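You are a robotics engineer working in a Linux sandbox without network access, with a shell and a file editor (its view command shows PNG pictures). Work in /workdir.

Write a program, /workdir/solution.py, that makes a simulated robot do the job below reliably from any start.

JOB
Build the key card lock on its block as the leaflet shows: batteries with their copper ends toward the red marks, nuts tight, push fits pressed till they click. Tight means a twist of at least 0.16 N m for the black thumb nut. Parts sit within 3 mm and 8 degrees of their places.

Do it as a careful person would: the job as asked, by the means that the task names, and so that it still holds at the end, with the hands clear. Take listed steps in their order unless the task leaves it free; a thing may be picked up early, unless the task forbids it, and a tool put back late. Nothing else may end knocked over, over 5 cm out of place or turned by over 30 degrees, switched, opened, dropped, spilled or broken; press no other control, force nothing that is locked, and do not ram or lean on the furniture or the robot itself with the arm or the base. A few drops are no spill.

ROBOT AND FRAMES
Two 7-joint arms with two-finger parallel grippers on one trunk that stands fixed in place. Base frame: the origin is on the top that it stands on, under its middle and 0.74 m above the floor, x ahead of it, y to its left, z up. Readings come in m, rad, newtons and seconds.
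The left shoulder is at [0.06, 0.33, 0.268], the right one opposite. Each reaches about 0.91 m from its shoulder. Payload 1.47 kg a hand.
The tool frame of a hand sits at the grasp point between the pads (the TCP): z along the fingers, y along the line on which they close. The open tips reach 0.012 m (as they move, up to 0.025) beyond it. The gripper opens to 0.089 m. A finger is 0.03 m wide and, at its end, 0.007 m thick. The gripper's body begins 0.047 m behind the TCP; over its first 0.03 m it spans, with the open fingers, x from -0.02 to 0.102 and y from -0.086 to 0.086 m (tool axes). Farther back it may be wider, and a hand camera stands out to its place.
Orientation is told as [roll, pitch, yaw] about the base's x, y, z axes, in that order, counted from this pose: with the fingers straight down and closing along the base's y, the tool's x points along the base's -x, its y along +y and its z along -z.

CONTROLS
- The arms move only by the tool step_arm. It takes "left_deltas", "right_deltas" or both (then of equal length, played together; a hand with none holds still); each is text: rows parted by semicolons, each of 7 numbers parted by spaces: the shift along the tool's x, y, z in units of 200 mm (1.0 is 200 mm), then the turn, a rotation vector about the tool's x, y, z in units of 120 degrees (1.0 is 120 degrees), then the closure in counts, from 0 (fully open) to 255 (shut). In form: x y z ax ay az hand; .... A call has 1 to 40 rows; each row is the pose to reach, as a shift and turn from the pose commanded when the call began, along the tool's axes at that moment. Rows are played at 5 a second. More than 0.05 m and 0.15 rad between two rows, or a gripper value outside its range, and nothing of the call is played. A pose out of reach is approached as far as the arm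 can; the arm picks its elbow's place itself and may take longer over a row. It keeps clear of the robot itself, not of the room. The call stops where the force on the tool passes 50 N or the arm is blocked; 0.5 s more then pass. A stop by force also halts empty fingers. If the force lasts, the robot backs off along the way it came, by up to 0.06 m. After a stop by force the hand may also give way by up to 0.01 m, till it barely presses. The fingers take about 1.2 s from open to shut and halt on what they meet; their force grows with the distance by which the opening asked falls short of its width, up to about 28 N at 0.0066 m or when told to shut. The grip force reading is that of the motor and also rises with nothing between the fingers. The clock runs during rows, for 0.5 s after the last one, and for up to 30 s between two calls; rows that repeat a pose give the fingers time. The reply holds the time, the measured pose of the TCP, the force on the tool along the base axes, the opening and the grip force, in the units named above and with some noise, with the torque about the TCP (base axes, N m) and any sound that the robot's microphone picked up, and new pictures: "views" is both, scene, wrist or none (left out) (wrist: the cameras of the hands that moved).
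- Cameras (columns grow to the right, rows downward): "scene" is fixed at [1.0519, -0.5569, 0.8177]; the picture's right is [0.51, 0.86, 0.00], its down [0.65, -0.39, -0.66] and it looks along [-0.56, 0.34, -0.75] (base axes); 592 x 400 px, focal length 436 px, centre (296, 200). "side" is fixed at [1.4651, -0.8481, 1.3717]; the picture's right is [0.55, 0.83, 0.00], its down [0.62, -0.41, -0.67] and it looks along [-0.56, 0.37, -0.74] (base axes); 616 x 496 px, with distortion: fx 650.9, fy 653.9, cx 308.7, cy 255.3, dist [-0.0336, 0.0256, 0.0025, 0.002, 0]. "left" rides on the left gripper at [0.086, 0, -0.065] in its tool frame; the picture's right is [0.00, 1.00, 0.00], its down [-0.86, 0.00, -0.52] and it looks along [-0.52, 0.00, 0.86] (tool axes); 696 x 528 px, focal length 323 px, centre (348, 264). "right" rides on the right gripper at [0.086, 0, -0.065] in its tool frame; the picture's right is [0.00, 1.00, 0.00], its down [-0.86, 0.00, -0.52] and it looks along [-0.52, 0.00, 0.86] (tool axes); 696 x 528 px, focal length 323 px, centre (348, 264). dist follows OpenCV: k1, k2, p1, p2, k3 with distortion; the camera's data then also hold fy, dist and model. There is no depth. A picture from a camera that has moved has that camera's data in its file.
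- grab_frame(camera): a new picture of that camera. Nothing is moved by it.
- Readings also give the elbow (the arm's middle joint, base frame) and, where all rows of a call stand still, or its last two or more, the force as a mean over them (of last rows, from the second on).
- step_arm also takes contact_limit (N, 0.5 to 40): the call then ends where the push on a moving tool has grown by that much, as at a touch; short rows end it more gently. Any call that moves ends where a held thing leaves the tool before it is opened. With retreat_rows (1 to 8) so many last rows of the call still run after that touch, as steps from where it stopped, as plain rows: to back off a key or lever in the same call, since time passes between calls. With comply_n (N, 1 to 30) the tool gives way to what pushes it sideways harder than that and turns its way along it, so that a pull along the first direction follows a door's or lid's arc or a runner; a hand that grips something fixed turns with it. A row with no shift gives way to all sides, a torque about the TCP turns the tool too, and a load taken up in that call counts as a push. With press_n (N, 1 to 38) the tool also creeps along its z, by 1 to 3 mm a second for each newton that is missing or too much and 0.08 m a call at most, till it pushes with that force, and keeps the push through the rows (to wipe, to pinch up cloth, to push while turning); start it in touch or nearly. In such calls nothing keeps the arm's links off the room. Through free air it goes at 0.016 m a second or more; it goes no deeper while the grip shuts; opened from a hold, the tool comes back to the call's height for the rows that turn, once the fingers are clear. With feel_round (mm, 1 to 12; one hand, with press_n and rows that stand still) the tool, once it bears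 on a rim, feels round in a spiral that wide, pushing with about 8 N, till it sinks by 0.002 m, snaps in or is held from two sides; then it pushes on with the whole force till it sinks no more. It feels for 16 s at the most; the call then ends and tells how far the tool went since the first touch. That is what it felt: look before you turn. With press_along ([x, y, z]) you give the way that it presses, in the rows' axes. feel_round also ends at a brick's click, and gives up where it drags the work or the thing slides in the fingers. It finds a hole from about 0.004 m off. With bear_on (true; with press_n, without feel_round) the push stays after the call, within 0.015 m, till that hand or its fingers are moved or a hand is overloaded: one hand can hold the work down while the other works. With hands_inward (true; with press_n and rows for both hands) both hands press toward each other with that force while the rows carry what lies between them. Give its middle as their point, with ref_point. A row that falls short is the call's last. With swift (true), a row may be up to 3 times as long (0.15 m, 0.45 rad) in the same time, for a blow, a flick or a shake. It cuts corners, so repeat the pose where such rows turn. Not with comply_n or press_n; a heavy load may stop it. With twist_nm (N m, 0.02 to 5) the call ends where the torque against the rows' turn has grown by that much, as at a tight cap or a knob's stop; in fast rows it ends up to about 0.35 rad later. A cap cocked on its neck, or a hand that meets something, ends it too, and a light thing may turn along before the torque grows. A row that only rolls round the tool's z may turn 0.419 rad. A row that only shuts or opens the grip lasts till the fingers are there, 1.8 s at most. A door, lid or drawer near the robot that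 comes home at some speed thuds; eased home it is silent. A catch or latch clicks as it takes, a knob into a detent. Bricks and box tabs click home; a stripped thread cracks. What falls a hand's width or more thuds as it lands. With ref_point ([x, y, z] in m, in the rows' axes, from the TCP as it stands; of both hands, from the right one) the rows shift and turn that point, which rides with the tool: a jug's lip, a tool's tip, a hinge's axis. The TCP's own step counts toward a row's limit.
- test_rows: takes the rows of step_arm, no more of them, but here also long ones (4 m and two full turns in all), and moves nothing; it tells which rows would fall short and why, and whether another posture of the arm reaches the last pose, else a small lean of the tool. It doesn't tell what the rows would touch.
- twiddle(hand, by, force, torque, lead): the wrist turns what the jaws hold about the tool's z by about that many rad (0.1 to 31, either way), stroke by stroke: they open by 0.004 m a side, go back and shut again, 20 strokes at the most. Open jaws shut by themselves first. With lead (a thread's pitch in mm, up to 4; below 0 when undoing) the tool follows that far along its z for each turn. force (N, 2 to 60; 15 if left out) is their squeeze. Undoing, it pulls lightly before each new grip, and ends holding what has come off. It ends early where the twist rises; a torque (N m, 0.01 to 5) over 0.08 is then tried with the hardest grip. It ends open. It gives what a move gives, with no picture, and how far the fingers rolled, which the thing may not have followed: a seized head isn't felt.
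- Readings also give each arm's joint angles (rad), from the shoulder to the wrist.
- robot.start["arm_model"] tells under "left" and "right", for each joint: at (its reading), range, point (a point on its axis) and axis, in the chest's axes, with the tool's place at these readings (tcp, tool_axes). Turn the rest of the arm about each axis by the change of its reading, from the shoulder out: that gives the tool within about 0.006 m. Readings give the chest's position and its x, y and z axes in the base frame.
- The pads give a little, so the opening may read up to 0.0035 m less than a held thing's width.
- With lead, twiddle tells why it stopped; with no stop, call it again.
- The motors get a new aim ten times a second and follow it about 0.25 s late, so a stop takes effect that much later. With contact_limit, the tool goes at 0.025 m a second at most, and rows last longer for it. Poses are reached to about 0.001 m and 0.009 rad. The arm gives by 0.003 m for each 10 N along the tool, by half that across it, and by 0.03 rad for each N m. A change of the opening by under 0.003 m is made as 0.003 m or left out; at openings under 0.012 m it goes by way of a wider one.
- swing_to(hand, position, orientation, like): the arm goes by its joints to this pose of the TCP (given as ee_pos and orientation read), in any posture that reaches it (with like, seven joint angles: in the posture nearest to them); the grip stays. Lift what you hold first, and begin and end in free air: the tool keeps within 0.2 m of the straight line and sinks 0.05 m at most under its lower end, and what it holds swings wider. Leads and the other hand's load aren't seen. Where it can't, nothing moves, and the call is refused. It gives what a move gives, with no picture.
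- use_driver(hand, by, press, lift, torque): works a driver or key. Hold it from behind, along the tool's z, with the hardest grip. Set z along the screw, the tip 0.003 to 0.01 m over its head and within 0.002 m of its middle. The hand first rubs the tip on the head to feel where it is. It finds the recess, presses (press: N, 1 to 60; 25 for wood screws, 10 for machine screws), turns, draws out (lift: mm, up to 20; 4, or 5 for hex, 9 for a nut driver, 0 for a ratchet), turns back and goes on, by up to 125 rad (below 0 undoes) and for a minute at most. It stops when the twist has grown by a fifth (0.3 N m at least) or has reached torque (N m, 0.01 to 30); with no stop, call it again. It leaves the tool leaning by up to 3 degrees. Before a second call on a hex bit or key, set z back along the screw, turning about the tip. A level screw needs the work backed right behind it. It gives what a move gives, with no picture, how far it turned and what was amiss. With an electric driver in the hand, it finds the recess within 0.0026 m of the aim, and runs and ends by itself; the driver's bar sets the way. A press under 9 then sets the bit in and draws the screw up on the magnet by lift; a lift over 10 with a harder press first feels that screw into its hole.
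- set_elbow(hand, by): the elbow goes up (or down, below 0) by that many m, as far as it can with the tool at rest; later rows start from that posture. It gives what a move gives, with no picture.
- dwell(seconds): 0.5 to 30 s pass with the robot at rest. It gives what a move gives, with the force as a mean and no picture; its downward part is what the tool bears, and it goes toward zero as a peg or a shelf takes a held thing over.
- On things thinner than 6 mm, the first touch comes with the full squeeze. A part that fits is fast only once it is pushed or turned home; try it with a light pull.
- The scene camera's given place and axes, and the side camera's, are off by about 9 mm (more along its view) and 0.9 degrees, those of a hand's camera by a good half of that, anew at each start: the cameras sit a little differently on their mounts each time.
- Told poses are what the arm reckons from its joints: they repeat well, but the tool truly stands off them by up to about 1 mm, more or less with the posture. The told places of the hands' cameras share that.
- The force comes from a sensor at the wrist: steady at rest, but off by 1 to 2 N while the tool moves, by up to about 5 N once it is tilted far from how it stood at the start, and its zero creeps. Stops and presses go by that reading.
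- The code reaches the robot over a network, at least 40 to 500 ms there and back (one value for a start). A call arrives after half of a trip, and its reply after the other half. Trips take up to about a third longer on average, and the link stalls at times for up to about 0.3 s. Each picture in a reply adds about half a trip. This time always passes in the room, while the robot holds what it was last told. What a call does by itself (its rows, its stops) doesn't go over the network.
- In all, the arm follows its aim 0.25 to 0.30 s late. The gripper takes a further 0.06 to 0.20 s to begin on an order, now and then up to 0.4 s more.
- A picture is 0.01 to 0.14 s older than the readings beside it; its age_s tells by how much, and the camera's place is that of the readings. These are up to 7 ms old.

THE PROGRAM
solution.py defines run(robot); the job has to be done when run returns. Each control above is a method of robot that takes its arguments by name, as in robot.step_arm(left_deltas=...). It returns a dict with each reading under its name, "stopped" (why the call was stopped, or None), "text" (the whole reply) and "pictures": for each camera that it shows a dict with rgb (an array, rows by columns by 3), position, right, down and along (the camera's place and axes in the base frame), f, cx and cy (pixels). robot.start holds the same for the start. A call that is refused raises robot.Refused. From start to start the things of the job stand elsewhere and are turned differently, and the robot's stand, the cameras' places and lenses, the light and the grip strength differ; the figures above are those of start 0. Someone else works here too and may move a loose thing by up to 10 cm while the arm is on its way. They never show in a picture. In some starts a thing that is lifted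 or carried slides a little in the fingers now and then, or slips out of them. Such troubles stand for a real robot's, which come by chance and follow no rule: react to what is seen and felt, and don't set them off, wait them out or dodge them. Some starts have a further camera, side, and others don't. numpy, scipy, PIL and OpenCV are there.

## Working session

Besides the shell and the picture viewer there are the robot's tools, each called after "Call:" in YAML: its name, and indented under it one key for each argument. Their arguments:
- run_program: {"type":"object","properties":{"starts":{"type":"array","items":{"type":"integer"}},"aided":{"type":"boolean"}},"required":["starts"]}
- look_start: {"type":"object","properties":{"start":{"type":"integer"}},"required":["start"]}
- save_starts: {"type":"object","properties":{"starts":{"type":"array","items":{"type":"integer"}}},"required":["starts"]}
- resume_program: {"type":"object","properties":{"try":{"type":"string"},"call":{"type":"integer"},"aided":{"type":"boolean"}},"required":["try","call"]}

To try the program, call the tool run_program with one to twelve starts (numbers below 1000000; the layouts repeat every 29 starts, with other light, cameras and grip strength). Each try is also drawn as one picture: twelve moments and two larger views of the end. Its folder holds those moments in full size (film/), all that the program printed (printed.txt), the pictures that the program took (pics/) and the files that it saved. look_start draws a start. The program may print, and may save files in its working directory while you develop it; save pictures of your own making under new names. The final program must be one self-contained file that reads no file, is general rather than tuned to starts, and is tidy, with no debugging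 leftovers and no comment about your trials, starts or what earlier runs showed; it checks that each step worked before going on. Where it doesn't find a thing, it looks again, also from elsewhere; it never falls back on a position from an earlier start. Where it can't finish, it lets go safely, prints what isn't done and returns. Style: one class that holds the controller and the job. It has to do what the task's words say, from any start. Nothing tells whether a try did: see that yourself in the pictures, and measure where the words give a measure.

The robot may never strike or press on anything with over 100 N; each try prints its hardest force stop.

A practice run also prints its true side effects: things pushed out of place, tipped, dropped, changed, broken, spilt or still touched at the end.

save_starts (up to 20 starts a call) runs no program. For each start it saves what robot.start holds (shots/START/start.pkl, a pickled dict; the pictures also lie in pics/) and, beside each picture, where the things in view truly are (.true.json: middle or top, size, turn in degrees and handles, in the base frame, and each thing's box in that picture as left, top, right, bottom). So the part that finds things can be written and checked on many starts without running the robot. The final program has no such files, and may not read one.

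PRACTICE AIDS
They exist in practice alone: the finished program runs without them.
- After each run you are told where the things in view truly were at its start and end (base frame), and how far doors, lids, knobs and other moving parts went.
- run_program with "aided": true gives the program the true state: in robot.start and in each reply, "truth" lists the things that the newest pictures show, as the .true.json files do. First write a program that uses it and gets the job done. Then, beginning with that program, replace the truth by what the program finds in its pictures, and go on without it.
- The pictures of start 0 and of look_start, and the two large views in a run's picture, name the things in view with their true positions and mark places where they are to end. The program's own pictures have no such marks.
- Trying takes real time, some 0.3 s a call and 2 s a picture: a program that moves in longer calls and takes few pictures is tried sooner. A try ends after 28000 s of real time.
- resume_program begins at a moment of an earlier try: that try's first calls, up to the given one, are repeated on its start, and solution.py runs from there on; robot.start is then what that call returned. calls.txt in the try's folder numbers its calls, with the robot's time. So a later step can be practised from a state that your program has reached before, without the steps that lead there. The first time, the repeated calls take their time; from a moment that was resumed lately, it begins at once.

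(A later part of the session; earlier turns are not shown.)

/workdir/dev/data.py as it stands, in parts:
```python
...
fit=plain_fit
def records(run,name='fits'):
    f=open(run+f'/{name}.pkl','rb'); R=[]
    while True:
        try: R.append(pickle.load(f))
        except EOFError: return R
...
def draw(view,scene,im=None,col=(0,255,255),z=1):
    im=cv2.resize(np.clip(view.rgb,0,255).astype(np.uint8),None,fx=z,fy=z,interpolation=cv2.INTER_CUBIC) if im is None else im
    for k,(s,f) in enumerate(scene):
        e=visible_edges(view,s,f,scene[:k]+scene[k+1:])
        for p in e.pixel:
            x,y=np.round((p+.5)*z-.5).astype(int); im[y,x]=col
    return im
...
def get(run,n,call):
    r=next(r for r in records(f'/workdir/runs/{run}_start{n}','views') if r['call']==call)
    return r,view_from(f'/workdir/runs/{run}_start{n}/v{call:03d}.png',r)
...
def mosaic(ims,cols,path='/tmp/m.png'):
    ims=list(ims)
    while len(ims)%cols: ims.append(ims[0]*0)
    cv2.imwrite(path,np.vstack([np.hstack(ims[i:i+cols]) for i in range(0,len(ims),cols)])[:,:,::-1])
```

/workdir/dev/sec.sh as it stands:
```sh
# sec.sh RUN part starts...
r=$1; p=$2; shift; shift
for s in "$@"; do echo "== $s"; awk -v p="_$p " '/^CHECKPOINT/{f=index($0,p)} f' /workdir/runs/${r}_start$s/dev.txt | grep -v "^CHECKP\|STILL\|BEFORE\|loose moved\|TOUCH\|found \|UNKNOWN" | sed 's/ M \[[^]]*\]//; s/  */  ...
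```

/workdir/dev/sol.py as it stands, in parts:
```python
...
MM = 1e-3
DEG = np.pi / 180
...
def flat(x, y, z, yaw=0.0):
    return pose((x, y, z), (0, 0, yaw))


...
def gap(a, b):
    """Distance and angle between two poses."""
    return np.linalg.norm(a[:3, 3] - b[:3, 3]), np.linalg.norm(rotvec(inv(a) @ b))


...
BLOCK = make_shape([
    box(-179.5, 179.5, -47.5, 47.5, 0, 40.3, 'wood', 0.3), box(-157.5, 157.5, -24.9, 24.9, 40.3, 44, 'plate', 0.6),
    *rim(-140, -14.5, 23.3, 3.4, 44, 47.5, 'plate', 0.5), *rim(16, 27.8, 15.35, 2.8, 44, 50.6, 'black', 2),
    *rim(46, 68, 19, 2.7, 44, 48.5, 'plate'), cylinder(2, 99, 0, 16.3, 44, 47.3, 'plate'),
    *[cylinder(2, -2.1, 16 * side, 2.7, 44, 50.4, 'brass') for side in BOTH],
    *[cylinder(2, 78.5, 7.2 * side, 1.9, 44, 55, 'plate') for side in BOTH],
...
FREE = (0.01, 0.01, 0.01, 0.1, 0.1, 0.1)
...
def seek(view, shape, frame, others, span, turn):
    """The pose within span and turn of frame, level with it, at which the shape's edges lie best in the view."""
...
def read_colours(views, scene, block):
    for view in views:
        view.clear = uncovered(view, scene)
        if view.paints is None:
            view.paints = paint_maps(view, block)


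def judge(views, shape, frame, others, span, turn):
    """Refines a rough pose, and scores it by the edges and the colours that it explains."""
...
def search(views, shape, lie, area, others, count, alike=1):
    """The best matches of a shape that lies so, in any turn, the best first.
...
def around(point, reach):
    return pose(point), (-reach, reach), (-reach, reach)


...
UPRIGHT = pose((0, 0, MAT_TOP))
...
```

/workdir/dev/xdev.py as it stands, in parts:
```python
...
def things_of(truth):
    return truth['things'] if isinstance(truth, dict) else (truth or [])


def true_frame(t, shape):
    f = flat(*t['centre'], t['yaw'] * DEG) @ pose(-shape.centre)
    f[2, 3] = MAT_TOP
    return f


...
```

View /tmp/m.png

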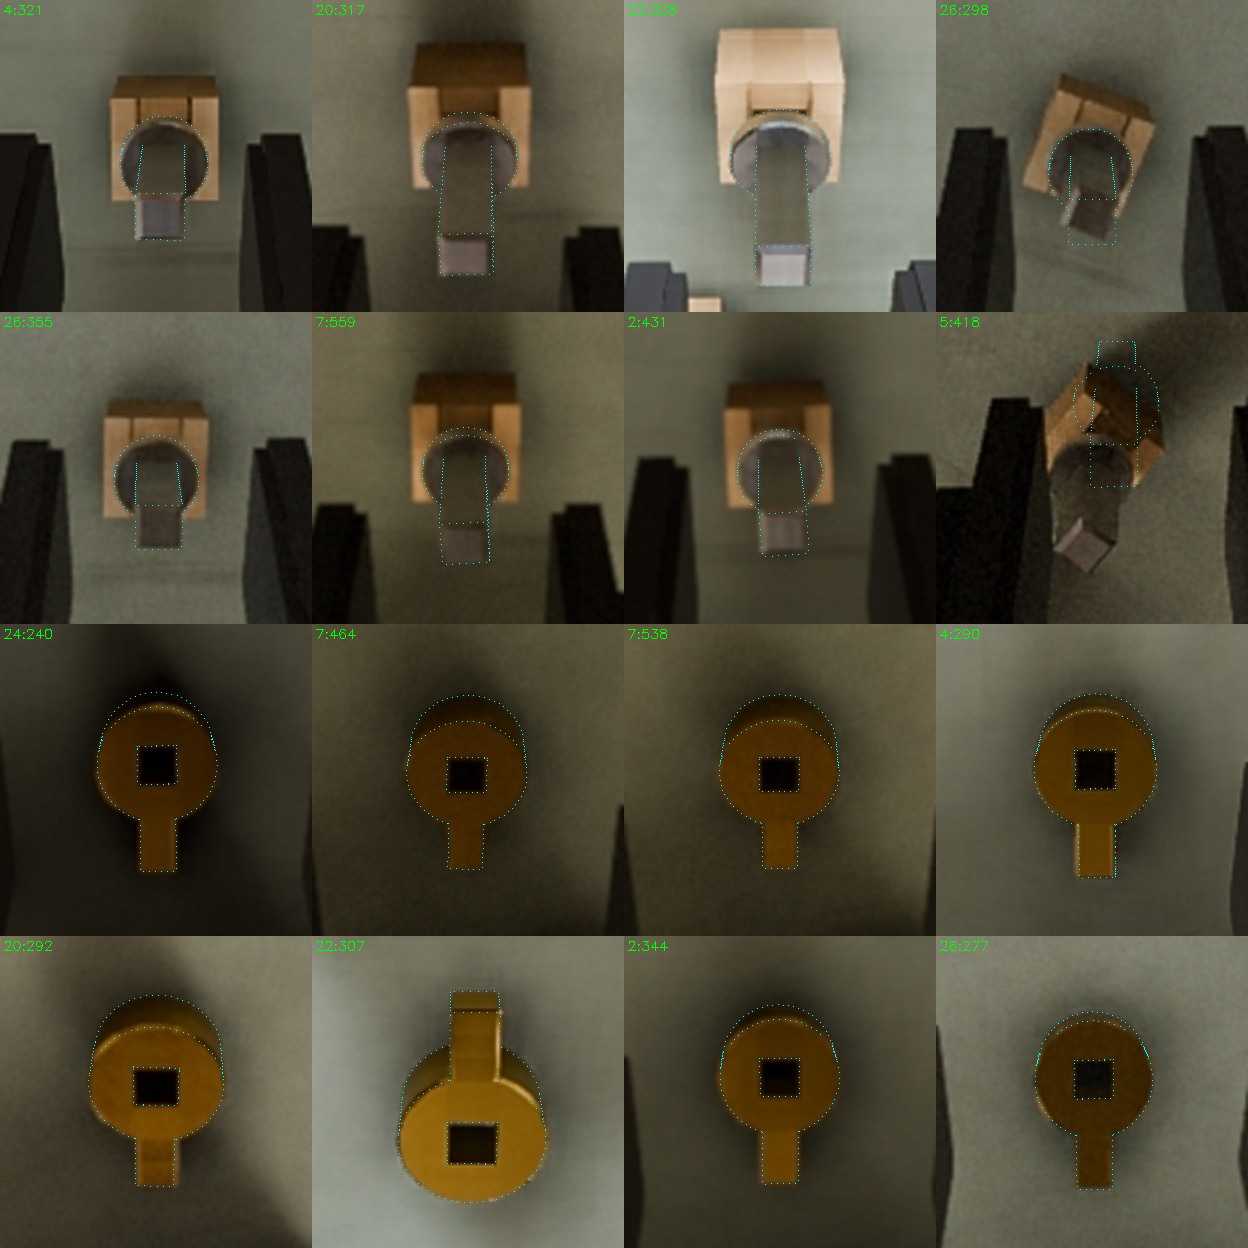

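```bash
cd /workdir && cat > dev/ins.py <<'E'
# ins.py RUN part : touches of each insertion
import sys,re,glob
run,part=sys.argv[1:3]
for d in sorted(glob.glob(f'/workdir/runs/{run}_start*'),key=lambda s:int(s.split('start')[1])):
    n=d.split('start')[1]
    if len(sys.argv)>3 and n in sys.argv[3:]: continue
    for sec in open(d+'/dev.txt').read().split('CHECKPOINT ')[1:]:
        if sec.split()[0].split('_')[1]!=part: continue
        t=re.findall(r'touch \((\S+) (\S+) (\S+) \|',sec)
        if not t: continue
        p=re.findall(r'PLAN \S+ (\w)\w+ cost \S+ lean (\S+) x-axis \[([^]]*)\]',sec)[-1]
        h=re.findall(r'HELD line_up \S+ off by \[([^]]*)\] yaw (\S+) tilt (\S+)',sec)
        s=re.findall(r'measure_seated '+part+r' moved .* share (\S+) at \((\S+) (\S+) (\S+) \| \S+ \S+ (\S+)\)',sec)
        f=lambda t:'%.1f,%.1f>%.1f'%tuple(map(float,t))
        print(n,p[0],p[1],' '.join('%.1f'%float(x) for x in p[2].split()[:2]),'| n',len(t),f(t[0]),'..',f(t[-1]) if len(t)>1 else '','| held',h and (' '.join(h[-1][0].split()),h[-1][1],h[-1][2]),'| seated',s and ' '.join(s[-1]),'TROUBLE' if 'TROUBLE' in sec else '')
E
for p in holder reader motor follower spindle cover turn lever; do echo "== $p"; python dev/ins.py 021 $p 6 9 | tr -d "'"; done
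```

```text
== holder
1 r 8/8 1.0 -0.0 | n 1 -0.9,-0.0>0.7 ..  | held (0.9 -0.3 -0.5, -0, 0) | seated 0.84 -77.56 -0.09 43.70 0.04 
2 r 15/15 1.0 0.0 | n 1 -0.9,-0.1>2.5 ..  | held (0.5 -0.4 -0.5, -0, 0) | seated 0.80 -77.82 -0.08 43.70 0.12 
4 r 8/7 1.0 -0.0 | n 1 -0.6,-0.1>1.1 ..  | held (1.3 -0.8 -0.5, -0, 0) | seated 0.88 -77.76 0.03 43.70 0.02 
5 r 15/15 1.0 0.0 | n 2 0.5,-0.2>3.5 .. -0.5,0.5>1.2 | held (1.1 0.2 -0.3, 0, 1) | seated 0.85 -77.81 -0.02 43.70 0.09 
7 r 15/15 1.0 0.0 | n 1 -0.3,-0.1>0.8 ..  | held (0.6 -0.2 -0.1, 0, 0) | seated 0.81 -77.76 -0.02 43.70 0.08 
20 r 0/0 1.0 -0.0 | n 1 0.2,0.8>2.5 ..  | held (-0. -0.6 -0.5, -1, 0) | seated 0.85 -77.67 0.01 43.70 0.06 
22 l 0/0 -1.0 -0.0 | n 1 1.2,0.0>0.8 ..  | held (1.3 -1.1 0.1, 1, 0) | seated 0.83 -76.26 0.01 43.70 0.33 
24 r 8/8 1.0 0.0 | n 1 -0.6,0.0>1.0 ..  | held (0.2 0.6 0.4, 0, 0) | seated 0.82 -77.79 -0.10 43.70 0.11 
26 r 0/0 1.0 0.0 | n 1 -0.2,-0.3>1.3 ..  | held (1.8 -0.5 -0.5, 0, 0) | seated 0.84 -77.58 -0.05 43.70 0.04 
== reader
1 r 0/0 1.0 -0.0 | n 1 0.0,0.6>6.2 ..  | held (0.8 -0.1 -0.2, 1, 0) | seated 0.75 11.06 0.38 42.20 0.19 
2 r 0/0 1.0 0.0 | n 1 0.4,-0.3>6.5 ..  | held (0.2 0. 0.8, 0, 1) | seated [] TROUBLE
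4 r 0/0 1.0 -0.0 | n 1 -0.3,0.3>7.0 ..  | held (1.6 0.1 0.8, 0, 0) | seated 0.76 11.08 0.15 42.20 1.21 
5 r 0/0 1.0 0.0 | n 8 0.3,0.3>9.1 .. 0.5,1.6>8.1 | held (0.2 0.1 3.2, -0, 2) | seated [] TROUBLE
7 r 0/0 1.0 -0.0 | n 1 0.3,0.8>5.7 ..  | held (-0.2 -0.3 0.6, 1, 0) | seated 0.55 10.31 0.27 42.20 0.12 
20 r 0/0 -1.0 0.0 | n 1 0.2,0.3>5.8 ..  | held (1.7 0.1 0.3, 0, 0) | seated 0.62 11.29 0.60 42.20 -1.48 
22 l 0/0 -1.0 0.0 | n 1 -0.0,-0.2>6.8 ..  | held (-0.3 -1.5 0., -0, 0) | seated 0.83 11.27 0.46 42.20 -0.02 
24 r 0/0 1.0 0.0 | n 1 0.3,0.1>6.5 ..  | held (-1. 0.6 0.9, 0, 0) | seated 0.53 9.75 0.23 42.20 0.16 
26 r 0/0 1.0 0.0 | n 1 -0.0,0.9>5.7 ..  | held (0.6 -0. 0.2, 0, 0) | seated [] TROUBLE
== motor
1 r 0/0 1.0 0.0 | n 1 -0.4,-0.0>2.1 ..  | held (0.5 0.4 -0.8, -0, 0) | seated 0.64 57.25 0.04 43.50 -0.75 
2 r 0/0 1.0 0.0 | n 1 -0.3,-0.3>2.0 ..  | held (-0.2 0.4 -0.3, 0, 0) | seated 0.47 56.12 0.01 43.50 -0.08 
4 r 0/0 1.0 -0.0 | n 1 -0.9,-0.1>2.3 ..  | held (1.7 -0.1 -0.4, -1, 0) | seated 0.66 56.93 0.07 43.50 -0.64 
5 r 0/0 1.0 0.0 | n 1 0.3,-0.3>0.9 ..  | held (1. -0. 0., -0, 0) | seated 0.49 55.88 -0.06 43.50 0.35 
7 r 0/0 1.0 0.0 | n 2 0.4,0.0>3.0 .. 0.1,0.2>2.6 | held (0.4 0.5 -1.1, -0, 0) | seated 0.50 56.38 0.24 43.50 0.22 
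20 r 0/0 -1.0 -0.0 | n 1 0.3,-0.1>0.5 ..  | held (1. 0.1 -0.4, 1, 0) | seated 0.50 57.08 -0.17 43.50 1.78 
22 l 0/0 -1.0 0.0 | n 1 0.0,0.0>2.2 ..  | held (0.6 -0.7 -0.3, -0, 0) | seated 0.57 57.01 0.09 43.50 0.19 
24 r 0/0 1.0 0.0 | n 3 -0.2,-0.4>3.2 .. -0.6,0.4>2.7 | held (0.1 -0.1 -0.4, -1, 1) | seated 0.53 57.39 -0.10 43.50 0.07 
26 r 0/0 1.0 0.0 | n 3 -0.1,-0.4>3.2 .. -0.7,-0.3>2.1 | held (1. -0.3 -0.7, 0, 1) | seated 0.72 57.16 0.05 43.50 -0.70 
== follower
1 r 15/15 1.0 -0.0 | n 1 -0.3,-0.2>-0.9 ..  | held (0.5 -0.1 0.6, 1, 0) | seated 0.58 99.23 -0.39 43.50 2.17 
2 r 23/23 0.9 0.0 | n 1 0.5,0.2>-0.0 ..  | held (0.1 0.5 0.5, -1, 0) | seated 0.35 99.28 -0.13 43.50 0.27 
4 r 23/22 0.9 0.0 | n 6 0.0,0.3>5.9 .. -0.3,-0.3>2.4 | held (0.9 -1.3 1., -7, 1) | seated 0.60 98.40 -0.50 43.50 -7.53 
5 r 7/7 1.0 0.0 | n 1 0.3,0.2>2.2 ..  | held (0.9 -0.2 0., -2, 0) | seated 0.63 98.71 -0.14 43.50 0.13 
7 r 7/8 1.0 0.0 | n 1 0.0,-0.1>-0.3 ..  | held (0.4 -0. -0.3, -0, 0) | seated 0.47 99.09 -0.55 43.50 1.30 
20 r 0/0 1.0 -0.0 | n 3 0.3,-0.1>2.9 .. -1.0,0.4>-0.9 | held (0.6 0.5 -0.1, 2, 0) | seated 0.49 99.03 0.12 43.50 3.57 
22 l 8/7 -1.0 0.0 | n 1 0.4,-0.1>2.3 ..  | held (0.3 -1.1 -0., -0, 1) | seated 0.66 99.69 0.19 43.50 -0.64 
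24 r 23/23 0.9 -0.0 | n 1 0.4,0.3>-0.6 ..  | held (-0.4 0.1 -0.3, -2, 0) | seated 0.42 99.13 -0.87 43.50 -0.60 
26 r 30/30 0.9 0.0 | n 1 -0.0,0.4>-0.4 ..  | held (1.6 -0.1 0.2, -1, 0) | seated 0.65 99.55 -0.12 43.50 -0.98 
== spindle
2 r 15/15 1.0 -0.0 | n 1 0.2,-0.3>-0.7 ..  | held (1. 0.1 -0.8, -89, 0) | seated 0.63 99.57 0.57 43.50 90.83 
4 r 22/22 0.9 -0.0 | n 12 0.4,-0.9>11.3 .. -2.5,0.2>0.3 | held (1.3 -0.5 1.4, -90, 0) | seated 0.13 98.05 0.29 43.50 82.49 
20 r 0/0 1.0 -0.0 | n 3 0.5,-0.3>10.3 .. -0.3,-0.1>-0.6 | held (-0.2 0.2 -0.4, 91, 1) | seated 0.61 99.67 0.66 43.50 -90.26 
22 l 8/7 -1.0 0.0 | n 1 0.4,0.2>-1.2 ..  | held (1. -0.7 -0.9, 180, 0) | seated 0.87 98.43 0.52 43.50 179.36 
26 r 23/22 0.9 -0.0 | n 1 -0.1,-0.5>-0.6 ..  | held (1.8 0.2 0.6, 0, 0) | seated 0.79 99.86 0.21 43.50 -1.26 
== cover
1 r 0/0 1.0 0.0 | n 4 0.1,-0.6>9.9 .. -0.9,0.1>-0.1 | held (1.2 -0.1 0.5, -0, 0) | seated 0.79 -0.20 0.19 40.20 0.27 
2 r 0/0 1.0 0.0 | n 4 -0.2,-0.2>10.2 .. -1.2,-0.1>0.9 | held (-0. 0.4 0.1, 0, 0) | seated 0.67 -0.69 0.03 40.20 -0.23 
4 r 0/0 1.0 -0.0 | n 38 0.1,-0.4>21.6 .. -1.3,-116.8>-37.3 | held (1.4 -0.1 -0.4, 0, 0) | seated [] TROUBLE
4 r 0/0 1.0 -0.0 | n 13 -0.2,-0.9>10.4 .. -0.5,-1.3>1.8 | held (2.2 -0.1 0.3, 0, 0) | seated 0.69 0.05 -0.97 40.20 -0.07 
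5 r 0/0 1.0 0.0 | n 9 -0.6,-0.1>9.8 .. -0.9,1.0>2.5 | held (1.2 0.4 0.5, -0, 0) | seated 0.80 -0.24 0.81 40.20 0.18 
7 r 0/0 1.0 -0.0 | n 5 0.6,-0.6>10.9 .. -0.9,-0.6>1.6 | held (0.6 0.4 -0.4, -0, 1) | seated 0.50 -1.87 0.14 40.20 0.46 
20 r 0/0 -1.0 -0.0 | n 2 0.3,-0.6>10.7 .. 0.3,1.3>0.5 | held (0.4 0.5 0.8, -0, 0) | seated 0.86 0.42 0.84 40.20 -0.03 
22 l 0/0 -1.0 0.0 | n 1 -0.4,0.1>0.1 ..  | held (0.4 -0.6 0.3, 1, 0) | seated 0.86 0.21 0.41 40.20 0.17 
24 r 0/0 1.0 0.0 | n 1 0.4,0.3>-0.1 ..  | held (-0.2 -0.2 0.3, -0, 0) | seated 0.67 -0.48 -0.19 40.20 0.32 
26 r 0/0 1.0 0.0 | n 1 0.1,-0.4>0.2 ..  | held (2.1 0. -0.1, -0, 0) | seated 0.68 -0.07 -0.08 40.20 0.19 
== turn
1 r 0/0 1.0 -0.0 | n 1 0.3,0.3>1.2 ..  | held (0.8 0.2 -0.5, -0, 0) | seated 0.58 138.06 0.40 74.50 -1.38 
2 r 0/0 1.0 0.0 | n 1 0.3,-0.1>1.5 ..  | held (-0.2 -0.6 0.2, -0, 0) | seated 0.59 138.19 0.37 74.50 -0.40 
4 r 0/0 1.0 -0.0 | n 1 0.1,0.3>1.0 ..  | held (0.6 -1. -0.6, -0, 0) | seated 0.64 138.55 0.40 74.50 0.18 
5 r 0/0 1.0 -0.0 | n 1 0.0,0.3>0.6 ..  | held (0.8 -0.2 -0.9, -0, 0) | seated 0.50 138.69 0.55 74.50 -0.71 
7 r 0/0 1.0 0.0 | n 1 -0.1,-0.1>6.2 ..  | held (0.3 0.2 -0., -0, 0) | seated 0.42 138.31 0.46 74.50 0.47 
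20 r 0/0 -1.0 -0.0 | n 1 0.1,0.0>0.9 ..  | held (0.8 0.2 0., 0, 0) | seated 0.46 137.93 0.65 74.50 -0.15 
22 l 0/0 -1.0 0.0 | n 1 -0.0,-0.1>0.8 ..  | held (0. -0.4 -0.1, 180, 0) | seated 0.57 138.46 0.29 74.50 -178.30 
24 r 0/0 1.0 0.0 | n 1 0.2,-0.1>1.5 ..  | held (-0.2 -0.4 0.3, 0, 0) | seated 0.51 137.68 0.48 74.50 0.32 
26 r 7/7 1.0 -0.0 | n 1 0.6,0.1>0.9 ..  | held (1.2 -0.7 -0.5, 0, 0) | seated 0.56 138.44 0.37 74.50 -0.76 
== lever
1 r 30/30 0.0 -1.0 | n 1 -0.2,-0.1>-0.7 ..  | held (2.4 -0.7 0.1, -0, 1) | seated [] TROUBLE
2 r 30/30 -0.0 1.0 | n 1 0.4,0.8>1.0 ..  | held (-1.6 0.3 -0.3, 0, 0) | seated 0.38 100.09 -1.78 74.70 -0.84 
4 r 45/45 -0.0 1.0 | n 3 0.1,0.2>17.3 .. 0.5,0.4>1.6 | held (-0.6 1.1 1.3, -0, 1) | seated 0.51 96.82 -2.76 74.70 -8.11 
7 r 30/30 0.0 -1.0 | n 1 0.8,0.1>-0.1 ..  | held (2.5 -0.1 0.1, 1, 1) | seated [] TROUBLE
20 r 0/0 -0.0 -1.0 | n 1 0.4,0.2>0.7 ..  | held (2.4 0.1 -0.5, -0, 1) | seated 0.59 100.62 -3.44 74.70 -1.15 
22 l 21/21 -0.1 -1.0 | n 1 0.1,-0.0>0.6 ..  | held (2.3 -1. 0., 1, 0) | seated 0.62 99.31 -2.69 74.70 1.04 
26 r 45/45 -0.1 1.0 | n 1 0.6,-0.1>1.5 ..  | held (-1.4 0.2 1.1, -1, 0) | seated 0.37 99.66 -2.35 74.70 -0.94 
```

```bash
cd /workdir && sh dev/sec.sh 021 reader 1 4 26 22 | cut -c1-150; sh dev/sec.sh 021 battery 9 | head -30 | cut -c1-150
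```

```text
== 1
PLAN reader right cost 0.09 lean 0/0 x-axis [ 1. -0. -0.] tip [ 3. 0. 13.1] 0.0 s at 449 s
 TRUE reader off by [ 0.4 -0. -0.3] yaw -0 tilt 0
 taken w 22.1 27.7 q [ 0.03 -0.04 0.01 2.62 -0.01 0.57 -0.12]
 HELD take reader off by [ 0.7 -0.5 0.2] yaw 0 tilt 0
 HELD line_up reader off by [ 0.8 -0.1 -0.2] yaw 1 tilt 0
 277 measure_held reader moved (-0.52 0.00 0.01 | 0.00 0.16 -0.00) share 0.45 at (9.80 1.61 61.38 | -0.11 0.03 -0.01)
 277 measure_block block moved (0.31 -0.13 0.13 | -0.01 0.02 0.01) share 0.77 at (524.61 -96.61 8.13 | -0.01 0.02 9.51)
 touch (0.00 0.62 6.19 | 0.18 0.33 -0.02) F [0.3 0.1 0.3] w 22.1
 press 12 (0.00 0.57 4.56 | 0.30 -0.30 -0.02) F [-0.9 -1.2 11.6] w 22.1
 press 21 (-0.87 0.55 2.04 | 0.70 -0.88 -0.01) F [-0.7 -0.1 17.3] w 22.1
 press 30 (-1.56 0.51 0.55 | 0.52 -0.59 -0.02) F [-2. -1.3 31. ] w 22.1
 press 38 (-1.58 0.61 0.35 | 0.81 -0.59 -0.01) F [ 0.2 0.6 36.6] w 22.1
 press 1 (-1.78 0.21 0.94 | 0.01 -0.70 -0.02) F [3.7 1.4 1. ] w 22.1
 touch tip [11.43 -0.6 66.11] F [-0.1 0. 0. ] w 0.0
 press 12 tip [12.58 0.01 65.02] F [ 0.2 0.5 10.7] w 0.0
 press 21 tip [12.89 0.03 64.72] F [-0.7 -0.7 20.6] w 0.0
 press 30 tip [13.8 0.04 64.02] F [-2. -1.3 30.5] w 0.0
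 [295 step_arm] heard: snap
 press 38 tip [16.04 0.07 61.62] F [ 0.2 -0.5 39.3] w 0.0
 press 1 tip [ 8.77 -1.89 62.01] F [1.2 0.3 2.7] w 0.0
 299 measure_block block moved (-0.31 0.43 -0.18 | -0.01 0.09 -0.05) share 0.71 at (524.24 -96.24 7.82 | -0.02 0.08 9.45)
 299 measure_seated reader moved (0.26 0.38 0.00 | 0.00 0.00 0.19) share 0.75 at (11.06 0.38 42.20 | 0.00 0.00 0.19)
 TRUE reader off by [ 0.8 -0.1 -0.4] yaw 0 tilt 0
== 4
PLAN reader right cost 0.02 lean 0/0 x-axis [ 1. -0. -0.] tip [ 3. 0. 13.1] 0.0 s at 339 s
 TRUE reader off by [ 1.6 0.2 -0.3] yaw 0 tilt 0
 taken w 22.0 28.3 q [ 0.18 0.02 -0.15 2.55 0. 0.57 -0.09]
 HELD take reader off by [ 0.9 -0.5 0.4] yaw 0 tilt 0
 HELD line_up reader off by [1.6 0.1 0.8] yaw 0 tilt 0
 241 measure_held reader moved (0.18 0.00 0.00 | -0.00 0.08 -0.00) share 0.48 at (11.87 0.52 62.39 | 0.18 -0.01 -0.08)
 241 measure_block block moved (-0.28 0.51 0.03 | -0.02 0.04 0.04) share 0.79 at (558.52 -105.49 8.03 | -0.02 0.04 6.62)
 touch (-0.28 0.29 6.98 | 0.25 0.02 0.00) F [-1.4 0.3 0.1] w 22.0
 press 12 (-0.09 0.52 4.66 | -0.04 -0.50 -0.06) F [-2.3 -0.3 10.9] w 22.0
 press 21 (-0.99 0.09 2.84 | 0.30 -1.07 -0.05) F [-1.8 -0.3 19.1] w 22.0
 press 30 (-1.76 0.10 0.72 | 0.42 -1.59 -0.22) F [ 0.2 0.4 28.4] w 22.0
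 press 38 (-1.65 0.08 0.50 | 0.47 -2.22 -0.22) F [-0.3 -0.4 37.6] w 22.0
 press 1 (-2.01 -0.29 1.02 | 0.53 -1.76 -0.11) F [4.2 1.2 1.9] w 22.0
 touch tip [10.69 0.09 65.82] F [-1. -0.5 0.7] w 0.0
 press 12 tip [11.48 0.35 64.92] F [-0.7 -0.2 10.7] w 0.0
 press 21 tip [11.9 0.38 64.22] F [-1. -0.7 19.9] w 0.0
 press 30 tip [12.82 0.43 63.42] F [-0.7 -0.2 30.5] w 0.0
 [259 step_arm] heard: snap
 press 38 tip [14.75 0.48 61.03] F [-0.3 -1.5 39.2] w 0.0
 press 1 tip [ 7.56 -0.98 61.72] F [-0.3 1.4 2.9] w 0.0
 263 measure_block block moved (0.11 -0.25 -0.27 | 0.00 0.09 -0.05) share 0.68 at (558.66 -105.72 7.73 | -0.00 0.09 6.57)
 263 measure_seated reader moved (0.28 0.15 0.00 | -0.00 0.00 1.21) share 0.76 at (11.08 0.15 42.20 | -0.00 0.00 1.21)
 TRUE reader off by [ 0.3 0.3 -0.3] yaw 0 tilt 0
== 26
PLAN reader right cost 0.02 lean 0/0 x-axis [ 1. 0. -0.] tip [ 3. 0. 13.1] 0.0 s at 311 s
 TRUE reader off by [ 0.6 -0.7 -0.3] yaw -1 tilt 0
 taken w 22.1 27.8 q [-0.05 0.07 -0.18 2.48 0.03 0.59 -0.14]
 HELD take reader off by [ 0.3 -0.3 0.4] yaw -0 tilt 0
 HELD line_up reader off by [ 0.6 -0. 0.2] yaw 0 tilt 0
 195 measure_held reader moved (-0.58 0.00 -0.00 | -0.00 -0.01 -0.00) share 0.42 at (10.34 0.91 60.66 | 0.01 0.07 0.10)
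 195 measure_block block moved (-0.03 -0.08 -0.05 | -0.01 0.05 0.04) share 0.80 at (613.32 -239.73 7.95 | -0.01 0.05 -6.40)
 touch (-0.04 0.87 5.66 | 0.01 0.07 0.06) F [0.2 0.7 0. ] w 22.1
 press 12 (0.31 1.04 4.52 | 0.30 -0.74 0.12) F [0.1 0.7 9.8] w 22.1
 press 21 (-1.15 0.49 2.00 | 0.53 -1.14 0.12) F [-3. 0.5 19.5] w 22.1
 press 30 (-1.51 0.25 0.80 | 0.53 -1.31 -0.11) F [-0.1 0.5 29.1] w 22.1
 press 38 (-1.46 0.33 0.58 | 0.70 -1.83 -0.10) F [ 0.4 0.7 37.7] w 22.1
 press 1 (-1.97 0.38 0.79 | 0.53 -1.54 0.01) F [3.5 0.6 2.2] w 22.1
 touch tip [10.91 0.28 66.2 ] F [0. 0.1 0.6] w 0.0
 press 12 tip [12.05 0.74 65.2 ] F [ 0.7 0.7 10.1] w 0.0
 press 21 tip [12.07 0.63 65.1 ] F [-0.9 0.2 20.7] w 0.0
 press 30 tip [12.08 0.72 65. ] F [ 0. 0.6 29.2] w 0.0
 press 38 tip [12.19 0.63 65. ] F [-0.7 0.3 38.4] w 0.0
 [214 step_arm] stopped in row 3 (right hand): the force on the tool passed its limit at 50 N (the readings are from after the stop); the commanded po
 press 1 tip [ 8.67 -1.45 66.3 ] F [ 0.6 -0.3 1. ] w 0.0
TROUBLE the reader did not come fast at call 215 tool (8.00 -0.70 115.85 | -127.10 126.87 -0.87) q [ 0.18 0.43 -0.02 1.79 0. 0.92 1.84]
SURVEY 1 5 s cpu 247 MB cov1.24 lev1.06 mot1.36 fol1.36 nut1.73 nut1.66 tur1.44 spi0.87
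SKIP reader
== 22
PLAN reader left cost 0.02 lean 0/0 x-axis [-1. 0. -0.] tip [ 3. 0. 13.1] 0.0 s at 390 s
 TRUE reader off by [ 0.4 -1.8 -0.3] yaw -0 tilt 0
 taken w 22.0 28.0 q [ 0.15 0.64 0.01 1.62 -0. 0.88 -0.12]
 HELD take reader off by [-0.9 -1.7 0.5] yaw -0 tilt 0
 HELD line_up reader off by [-0.3 -1.5 0. ] yaw -0 tilt 0
 260 measure_held reader moved (0.32 0.00 0.01 | -0.00 0.14 -0.00) share 0.50 at (11.21 -0.78 60.63 | -0.00 0.03 0.01)
 260 measure_block block moved (0.03 -0.18 0.18 | -0.01 -0.01 0.04) share 0.81 at (473.17 81.91 8.18 | 0.01 -0.01 164.13)
 touch (-0.03 -0.17 6.84 | 0.12 0.35 -0.03) F [-0.1 0.2 -0.5] w 22.0
 press 12 (-0.05 0.19 3.71 | 0.01 -0.10 -0.09) F [-1.1 0.5 10.8] w 22.0
 press 21 (-1.06 0.31 0.04 | 0.01 0.41 -0.03) F [-1.9 0.8 20.6] w 22.0
 press 30 (-1.19 0.38 -0.21 | 0.24 1.27 -0.09) F [-1.1 -0.1 30.3] w 22.0
 press 38 (-1.53 0.34 -0.95 | 0.52 2.19 -0.04) F [-0.2 0.1 36.5] w 22.0
 press 1 (0.25 -0.04 -0.51 | 0.41 1.21 -0.04) F [ 2.7 -2.3 1. ] w 22.0
 touch tip [10.86 0.27 63.16] F [-0.1 -0.1 0.8] w 0.0
 press 12 tip [ 9.86 0.5 62.86] F [-0.8 0.2 11.2] w 0.0
 [274 step_arm] heard: snap
 press 21 tip [ 9.77 0.52 62.86] F [-1.2 0.6 20.6] w 0.0
 press 1 tip [14.75 -0.36 62.87] F [-0.2 0. 1.1] w 0.0
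 278 measure_block block moved (0.95 -0.21 0.21 | 0.00 -0.00 -0.05) share 0.80 at (472.31 82.37 8.21 | 0.00 -0.00 164.08)
 278 measure_seated reader moved (0.47 0.46 0.00 | 0.00 0.00 -0.02) share 0.83 at (11.27 0.46 42.20 | 0.00 0.00 -0.02)
 TRUE reader off by [-0.4 -1.1 0.2] yaw -0 tilt 1
== 9
PLAN battery right cost 1.59 lean 0/0 x-axis [-1. 0. -0.] tip [0. 0. 2.75] 0.2 s at 172 s
 TRUE battery off by [0.6 0.9 0. ] yaw 0 tilt 15
 taken w 13.7 27.9 q [ 0.48 0.4 0.01 2.05 -0.01 0.7 -0.92]
 HELD take battery off by [ 0.6 -0.7 0.6] yaw 0 tilt 15
 HELD line_up battery off by [0.1 0.3 0.3] yaw 0 tilt 15
 108 measure_held battery moved (0.01 -0.00 0.00 | 0.00 -0.46 -0.00) share 0.47 at (-105.85 -9.42 71.38 | 0.00 -0.52 -0.16)
 108 measure_block block moved (-0.54 0.17 0.35 | -0.01 -0.07 0.05) share 0.65 at (527.93 158.47 8.35 | 0.05 -0.06 80.71)
 touch (-0.06 0.05 11.68 | 0.01 0.13 -0.21) F [0.2 0. 0.9] w 13.7
 touch (0.20 0.93 11.58 | 0.06 0.13 0.31) F [0.2 0.4 0.6] w 13.7
 touch (0.21 0.98 11.48 | -0.17 -0.33 -0.21) F [-0.5 0.1 0.6] w 13.7
 touch (-1.16 -0.78 11.58 | 0.12 0.18 0.02) F [ 0.2 -0.2 0.6] w 13.7
 touch (0.07 -0.28 11.38 | 0.12 0.18 0.02) F [-0.3 -0.2 0.6] w 13.7
 touch (0.08 -0.45 11.48 | -0.17 -0.22 0.02) F [-0.1 -0.4 1. ] w 13.7
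 touch (1.53 0.07 4.88 | 0.12 0.18 0.02) F [ 0.6 0.6 -0.7] w 13.7
 touch tip [-105.86 -8.97 66.52] F [ 0.3 -0.6 1. ] w 0.0
 [128 step_arm] heard: snap
 press 12 tip [-105.13 -10.41 60.82] F [-1.3 -1.7 11.3] w 0.0
 press 1 tip [-106.43 -8.56 61.22] F [-0.1 -0.1 0.8] w 0.0
 132 measure_block block moved (-0.14 0.06 0.27 | -0.00 -0.03 -0.03) share 0.75 at (527.85 158.35 8.27 | 0.02 -0.03 80.68)
 132 measure_seated battery moved (1.51 0.09 0.00 | -0.00 0.00 -0.30) share 0.77 at (-104.44 -8.96 47.40 | -0.00 0.00 -0.30)
 TRUE battery off by [ 0.1 -0.2 -0.6] yaw 1 tilt 27
PLAN battery right cost 0.67 lean 0/0 x-axis [1. 0. 0.] tip [ 0. -0. 2.5] 0.8 s at 222 s
 TRUE battery off by [ 0.2 0. -0. ] yaw 0 tilt 15
 taken w 13.7 27.6 q [ 0.41 0.54 0.02 1.86 -0.01 0.76 -0.96]
 HELD take battery off by [ 0.2 -0.5 0.4] yaw -0 tilt 14
 HELD line_up battery off by [-0.1 -0.3 -0.1] yaw 0 tilt 15
 146 measure_held battery moved (-0.39 0.00 -0.00 | 0.00 0.18 0.00) share 0.53 at (-49.86 -9.55 72.65 | 0.00 0.15 -0.09)
 146 measure_block block moved (-0.66 0.59 0.10 | 0.00 0.00 -1.06) share 0.20 at (527.16 157.79 8.10 | 0.00 0.01 79.62)
 touch (0.36 -0.30 7.45 | -0.05 0.15 0.43) F [-0.1 -0.4 0.7] w 13.7
```

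```bash
cd /workdir && cat > /tmp/l3.py <<'E'
exec(open('/workdir/dev/data.py').read())
ims=[]
for n in (6,1,2,4,5,7,9,20,22,24,26):
    R=records(f'/workdir/runs/021_start{n}','views')
    r,v=get('021',n,R[0]['call'])
    t=[t for t in things_of(r['truth']) if t['name']=='lock test block'][0]; T=true_frame(t,BLOCK)
    read_colours([v],[],None)
    ms=search([v],BLOCK,UPRIGHT,around(T[:3,3]+(.01,.007,0),0.2),[],4)
    f=judge([v],BLOCK,ms[0].frame@flat(0,0,0,np.pi),[],0.008,0.03)
    print(n,' '.join('[%.2f %.2f %.0fmm %.0f]'%(m.share,m.score,gap(m.frame,T)[0]/MM,gap(m.frame,T)[1]/DEG) for m in ms[:3]+[f]))
    cal=[get('021',n,r['call'])[1] for r in R if r['who']=='calibrate_camera'][:4]
    for B in (T,T@flat(0,0,0,np.pi)):
        print('    ',['%.2f'%fit([w],BLOCK,seek(w,BLOCK,B,[],.015,.045),[],FREE,windows=(6,4,2.5,1.5,1)).share for w in cal])
    if n in(6,2): ims.append(draw(v,[(BLOCK,ms[0].frame)]))
mosaic(ims,2)
E
python /tmp/l3.py; head -30 runs/021_start6/dev.txt | cut -c1-200
```

```text
6 [0.50 0.93 8mm 1] [0.60 0.91 41mm 179] [0.23 0.53 182mm 179] [0.48 0.91 7mm 179]
     ['0.67', '0.83', '0.70', '0.81']
     ['0.27', '0.36', '0.24', '0.56']
1 [0.81 1.34 6mm 0] [0.46 0.87 6mm 180] [0.34 0.64 86mm 180] [0.46 0.87 6mm 180]
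     ['0.74', '0.74', '0.68', '0.76']
     ['0.31', '0.26', '0.22', '0.29']
2 [0.63 1.15 2mm 0] [0.44 0.90 3mm 180] [0.19 0.42 213mm 1] [0.44 0.90 3mm 180]
     ['0.62', '0.58', '0.62', '0.60']
     ['0.17', '0.26', '0.22', '0.24']
4 [0.90 1.46 5mm 1] [0.51 0.94 5mm 179] [0.37 0.67 92mm 179] [0.51 0.94 5mm 179]
     ['0.75', '0.82', '0.67', '0.75']
     ['0.34', '0.26', '0.24', '0.28']
5 [0.72 1.24 1mm 1] [0.48 0.87 3mm 179] [0.24 0.46 195mm 177] [0.46 0.81 4mm 179]
     ['0.67', '0.60', '0.73', '0.71']
     ['0.28', '0.29', '0.27', '0.26']
7 [0.61 1.11 2mm 0] [0.39 0.76 9mm 180] [0.31 0.62 88mm 180] [0.43 0.85 1mm 180]
     ['0.61', '0.75', '0.65', '0.60']
     ['0.18', '0.20', '0.19', '0.21']
9 [0.85 1.35 5mm 0] [0.51 1.02 200mm 0] [0.56 0.91 11mm 180] [0.56 0.91 11mm 180]
     ['0.64', '0.71', '0.80', '0.78']
     ['0.28', '0.31', '0.35', '0.29']
20 [0.75 1.26 1mm 0] [0.64 1.02 142mm 180] [0.50 0.95 3mm 180] [0.50 0.95 3mm 180]
     ['0.62', '0.61', '0.79', '0.65']
     ['0.44', '0.31', '0.37', '0.24']
22 [0.74 1.23 3mm 1] [0.43 0.87 5mm 180] [0.29 0.54 107mm 179] [0.43 0.87 5mm 180]
     ['0.84', '0.46', '0.79', '0.75']
     ['0.34', '0.34', '0.38', '0.28']
24 [0.58 1.04 2mm 0] [0.42 0.73 45mm 180] [0.16 0.42 196mm 0] [0.44 0.80 8mm 180]
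     ['0.55', '0.59', '0.57', '0.60']
     ['0.30', '0.26', '0.21', '0.24']
26 [0.78 1.30 3mm 1] [0.62 0.95 44mm 179] [0.26 0.53 140mm 1] [0.46 0.87 3mm 179]
     ['0.76', '0.78', '0.67', '0.76']
     ['0.29', '0.25', '0.21', '0.26']
    25 calibrate_camera block moved (-2.55 -0.82 -3.97 | 0.53 -0.48 -0.39) share 0.28 at (579.90 -261.99 4.03 | 0.77 0.76 173.25)
    25 calibrate_camera block moved (5.28 -1.53 -2.71 | 0.10 0.16 -0.28) share 0.39 at (579.72 -262.86 5.29 | -0.24 0.17 172.84)
    25 calibrate_camera block moved (-1.11 2.29 -3.21 | 0.15 -1.28 -0.70) share 0.36 at (583.13 -257.42 4.79 | 1.95 0.12 172.93)
    25 calibrate_camera block moved (-0.99 1.91 -3.18 | 0.63 0.17 0.67) share 0.38 at (581.76 -253.29 4.82 | -0.20 0.97 173.27)
    25 calibrate_camera block moved (-4.16 -0.74 -2.01 | -0.81 0.97 -0.36) share 0.12 at (582.01 -258.57 5.99 | -1.54 -1.14 172.76)
    25 calibrate_camera block moved (-0.74 0.47 0.30 | 0.04 0.18 -0.02) share 0.39 at (580.65 -257.18 8.30 | -0.26 0.07 172.43)
    25 calibrate_camera block moved (0.52 0.08 0.51 | 0.10 -0.66 -0.06) share 0.36 at (578.85 -256.45 8.51 | 1.01 0.09 172.73)
    25 calibrate_camera block moved (-0.29 0.49 -0.30 | 0.38 0.22 0.14) share 0.38 at (581.28 -257.37 7.70 | -0.29 0.60 172.93)
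CAL right (-4.92 3.79 -1.26 | 0.05 0.19 0.25) block (579.49 -257.27 8.00 | 0.00 0.00 172.98)
SURVEY 0 30 s cpu 229 MB bat1.30 bat1.29 bat1.28 bat1.24 fol1.23 tur0.66
    UNKNOWN spindle [-201.94  113.92   25.  ] yaw -179 tilt 0 size [0.017, 0.017, 0.051]
    UNKNOWN cover [ 43.29 118.91  17.  ] yaw -179 tilt 0 size [0.324, 0.058, 0.034]
    UNKNOWN holder [327.53 158.93   8.  ] yaw -175 tilt 0 size [0.118, 0.039, 0.016]
    UNKNOWN reader [181.   203.37  11.  ] yaw -179 tilt 0 size [0.036, 0.042, 0.019]
    UNKNOWN motor [102.61 201.78   9.  ] yaw -109 tilt 0 size [0.016, 0.032, 0.018]
    UNKNOWN nut [ 17.03 201.32   7.  ] yaw -179 tilt 0 size [0.022, 0.022, 0.014]
    UNKNOWN nut [-44.37 200.81   7.  ] yaw -179 tilt 0 size [0.022, 0.022, 0.014]
    UNKNOWN lever [-276.66   82.55   21.  ] yaw -179 tilt 0 size [0.024, 0.122, 0.042]
    UNKNOWN turn [-112.84  200.45   12.  ] yaw -149 tilt 0 size [0.026, 0.025, 0.023]
    found battery (290.12 33.94 0.00 | 0.00 0.00 -0.04)
    found battery (375.58 89.95 0.00 | 0.00 0.00 0.59)
    found battery (290.46 89.38 0.00 | -0.00 -0.00 -179.57)
    found battery (375.75 34.15 0.00 | -0.00 -0.00 -179.58)
    found follower (-200.54 31.46 0.00 | 0.00 0.00 158.64)
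    found turn (198.77 27.25 0.00 | -0.00 -0.00 -134.75)
CHECKPOINT 46_holder call 46
TROUBLE the holder is not to be seen at call 46 tool (-193.37 -137.42 186.80 | -28.81 -142.43 -9.12) q [ 0.38  0.77 -0.04  1.2  -0.59  0.85  1.2 ]
    UNKNOWN spindle [-201.94  113.92   25.  ] yaw -179 tilt 0 size [0.017, 0.017, 0.051]
    UNKNOWN cover [ 43.29 118.91  17.  ] yaw -179 tilt 0 size [0.324, 0.058, 0.034]
    UNKNOWN holder [327.53 158.93   8.  ] yaw -175 tilt 0 size [0.118, 0.039, 0.016]
```

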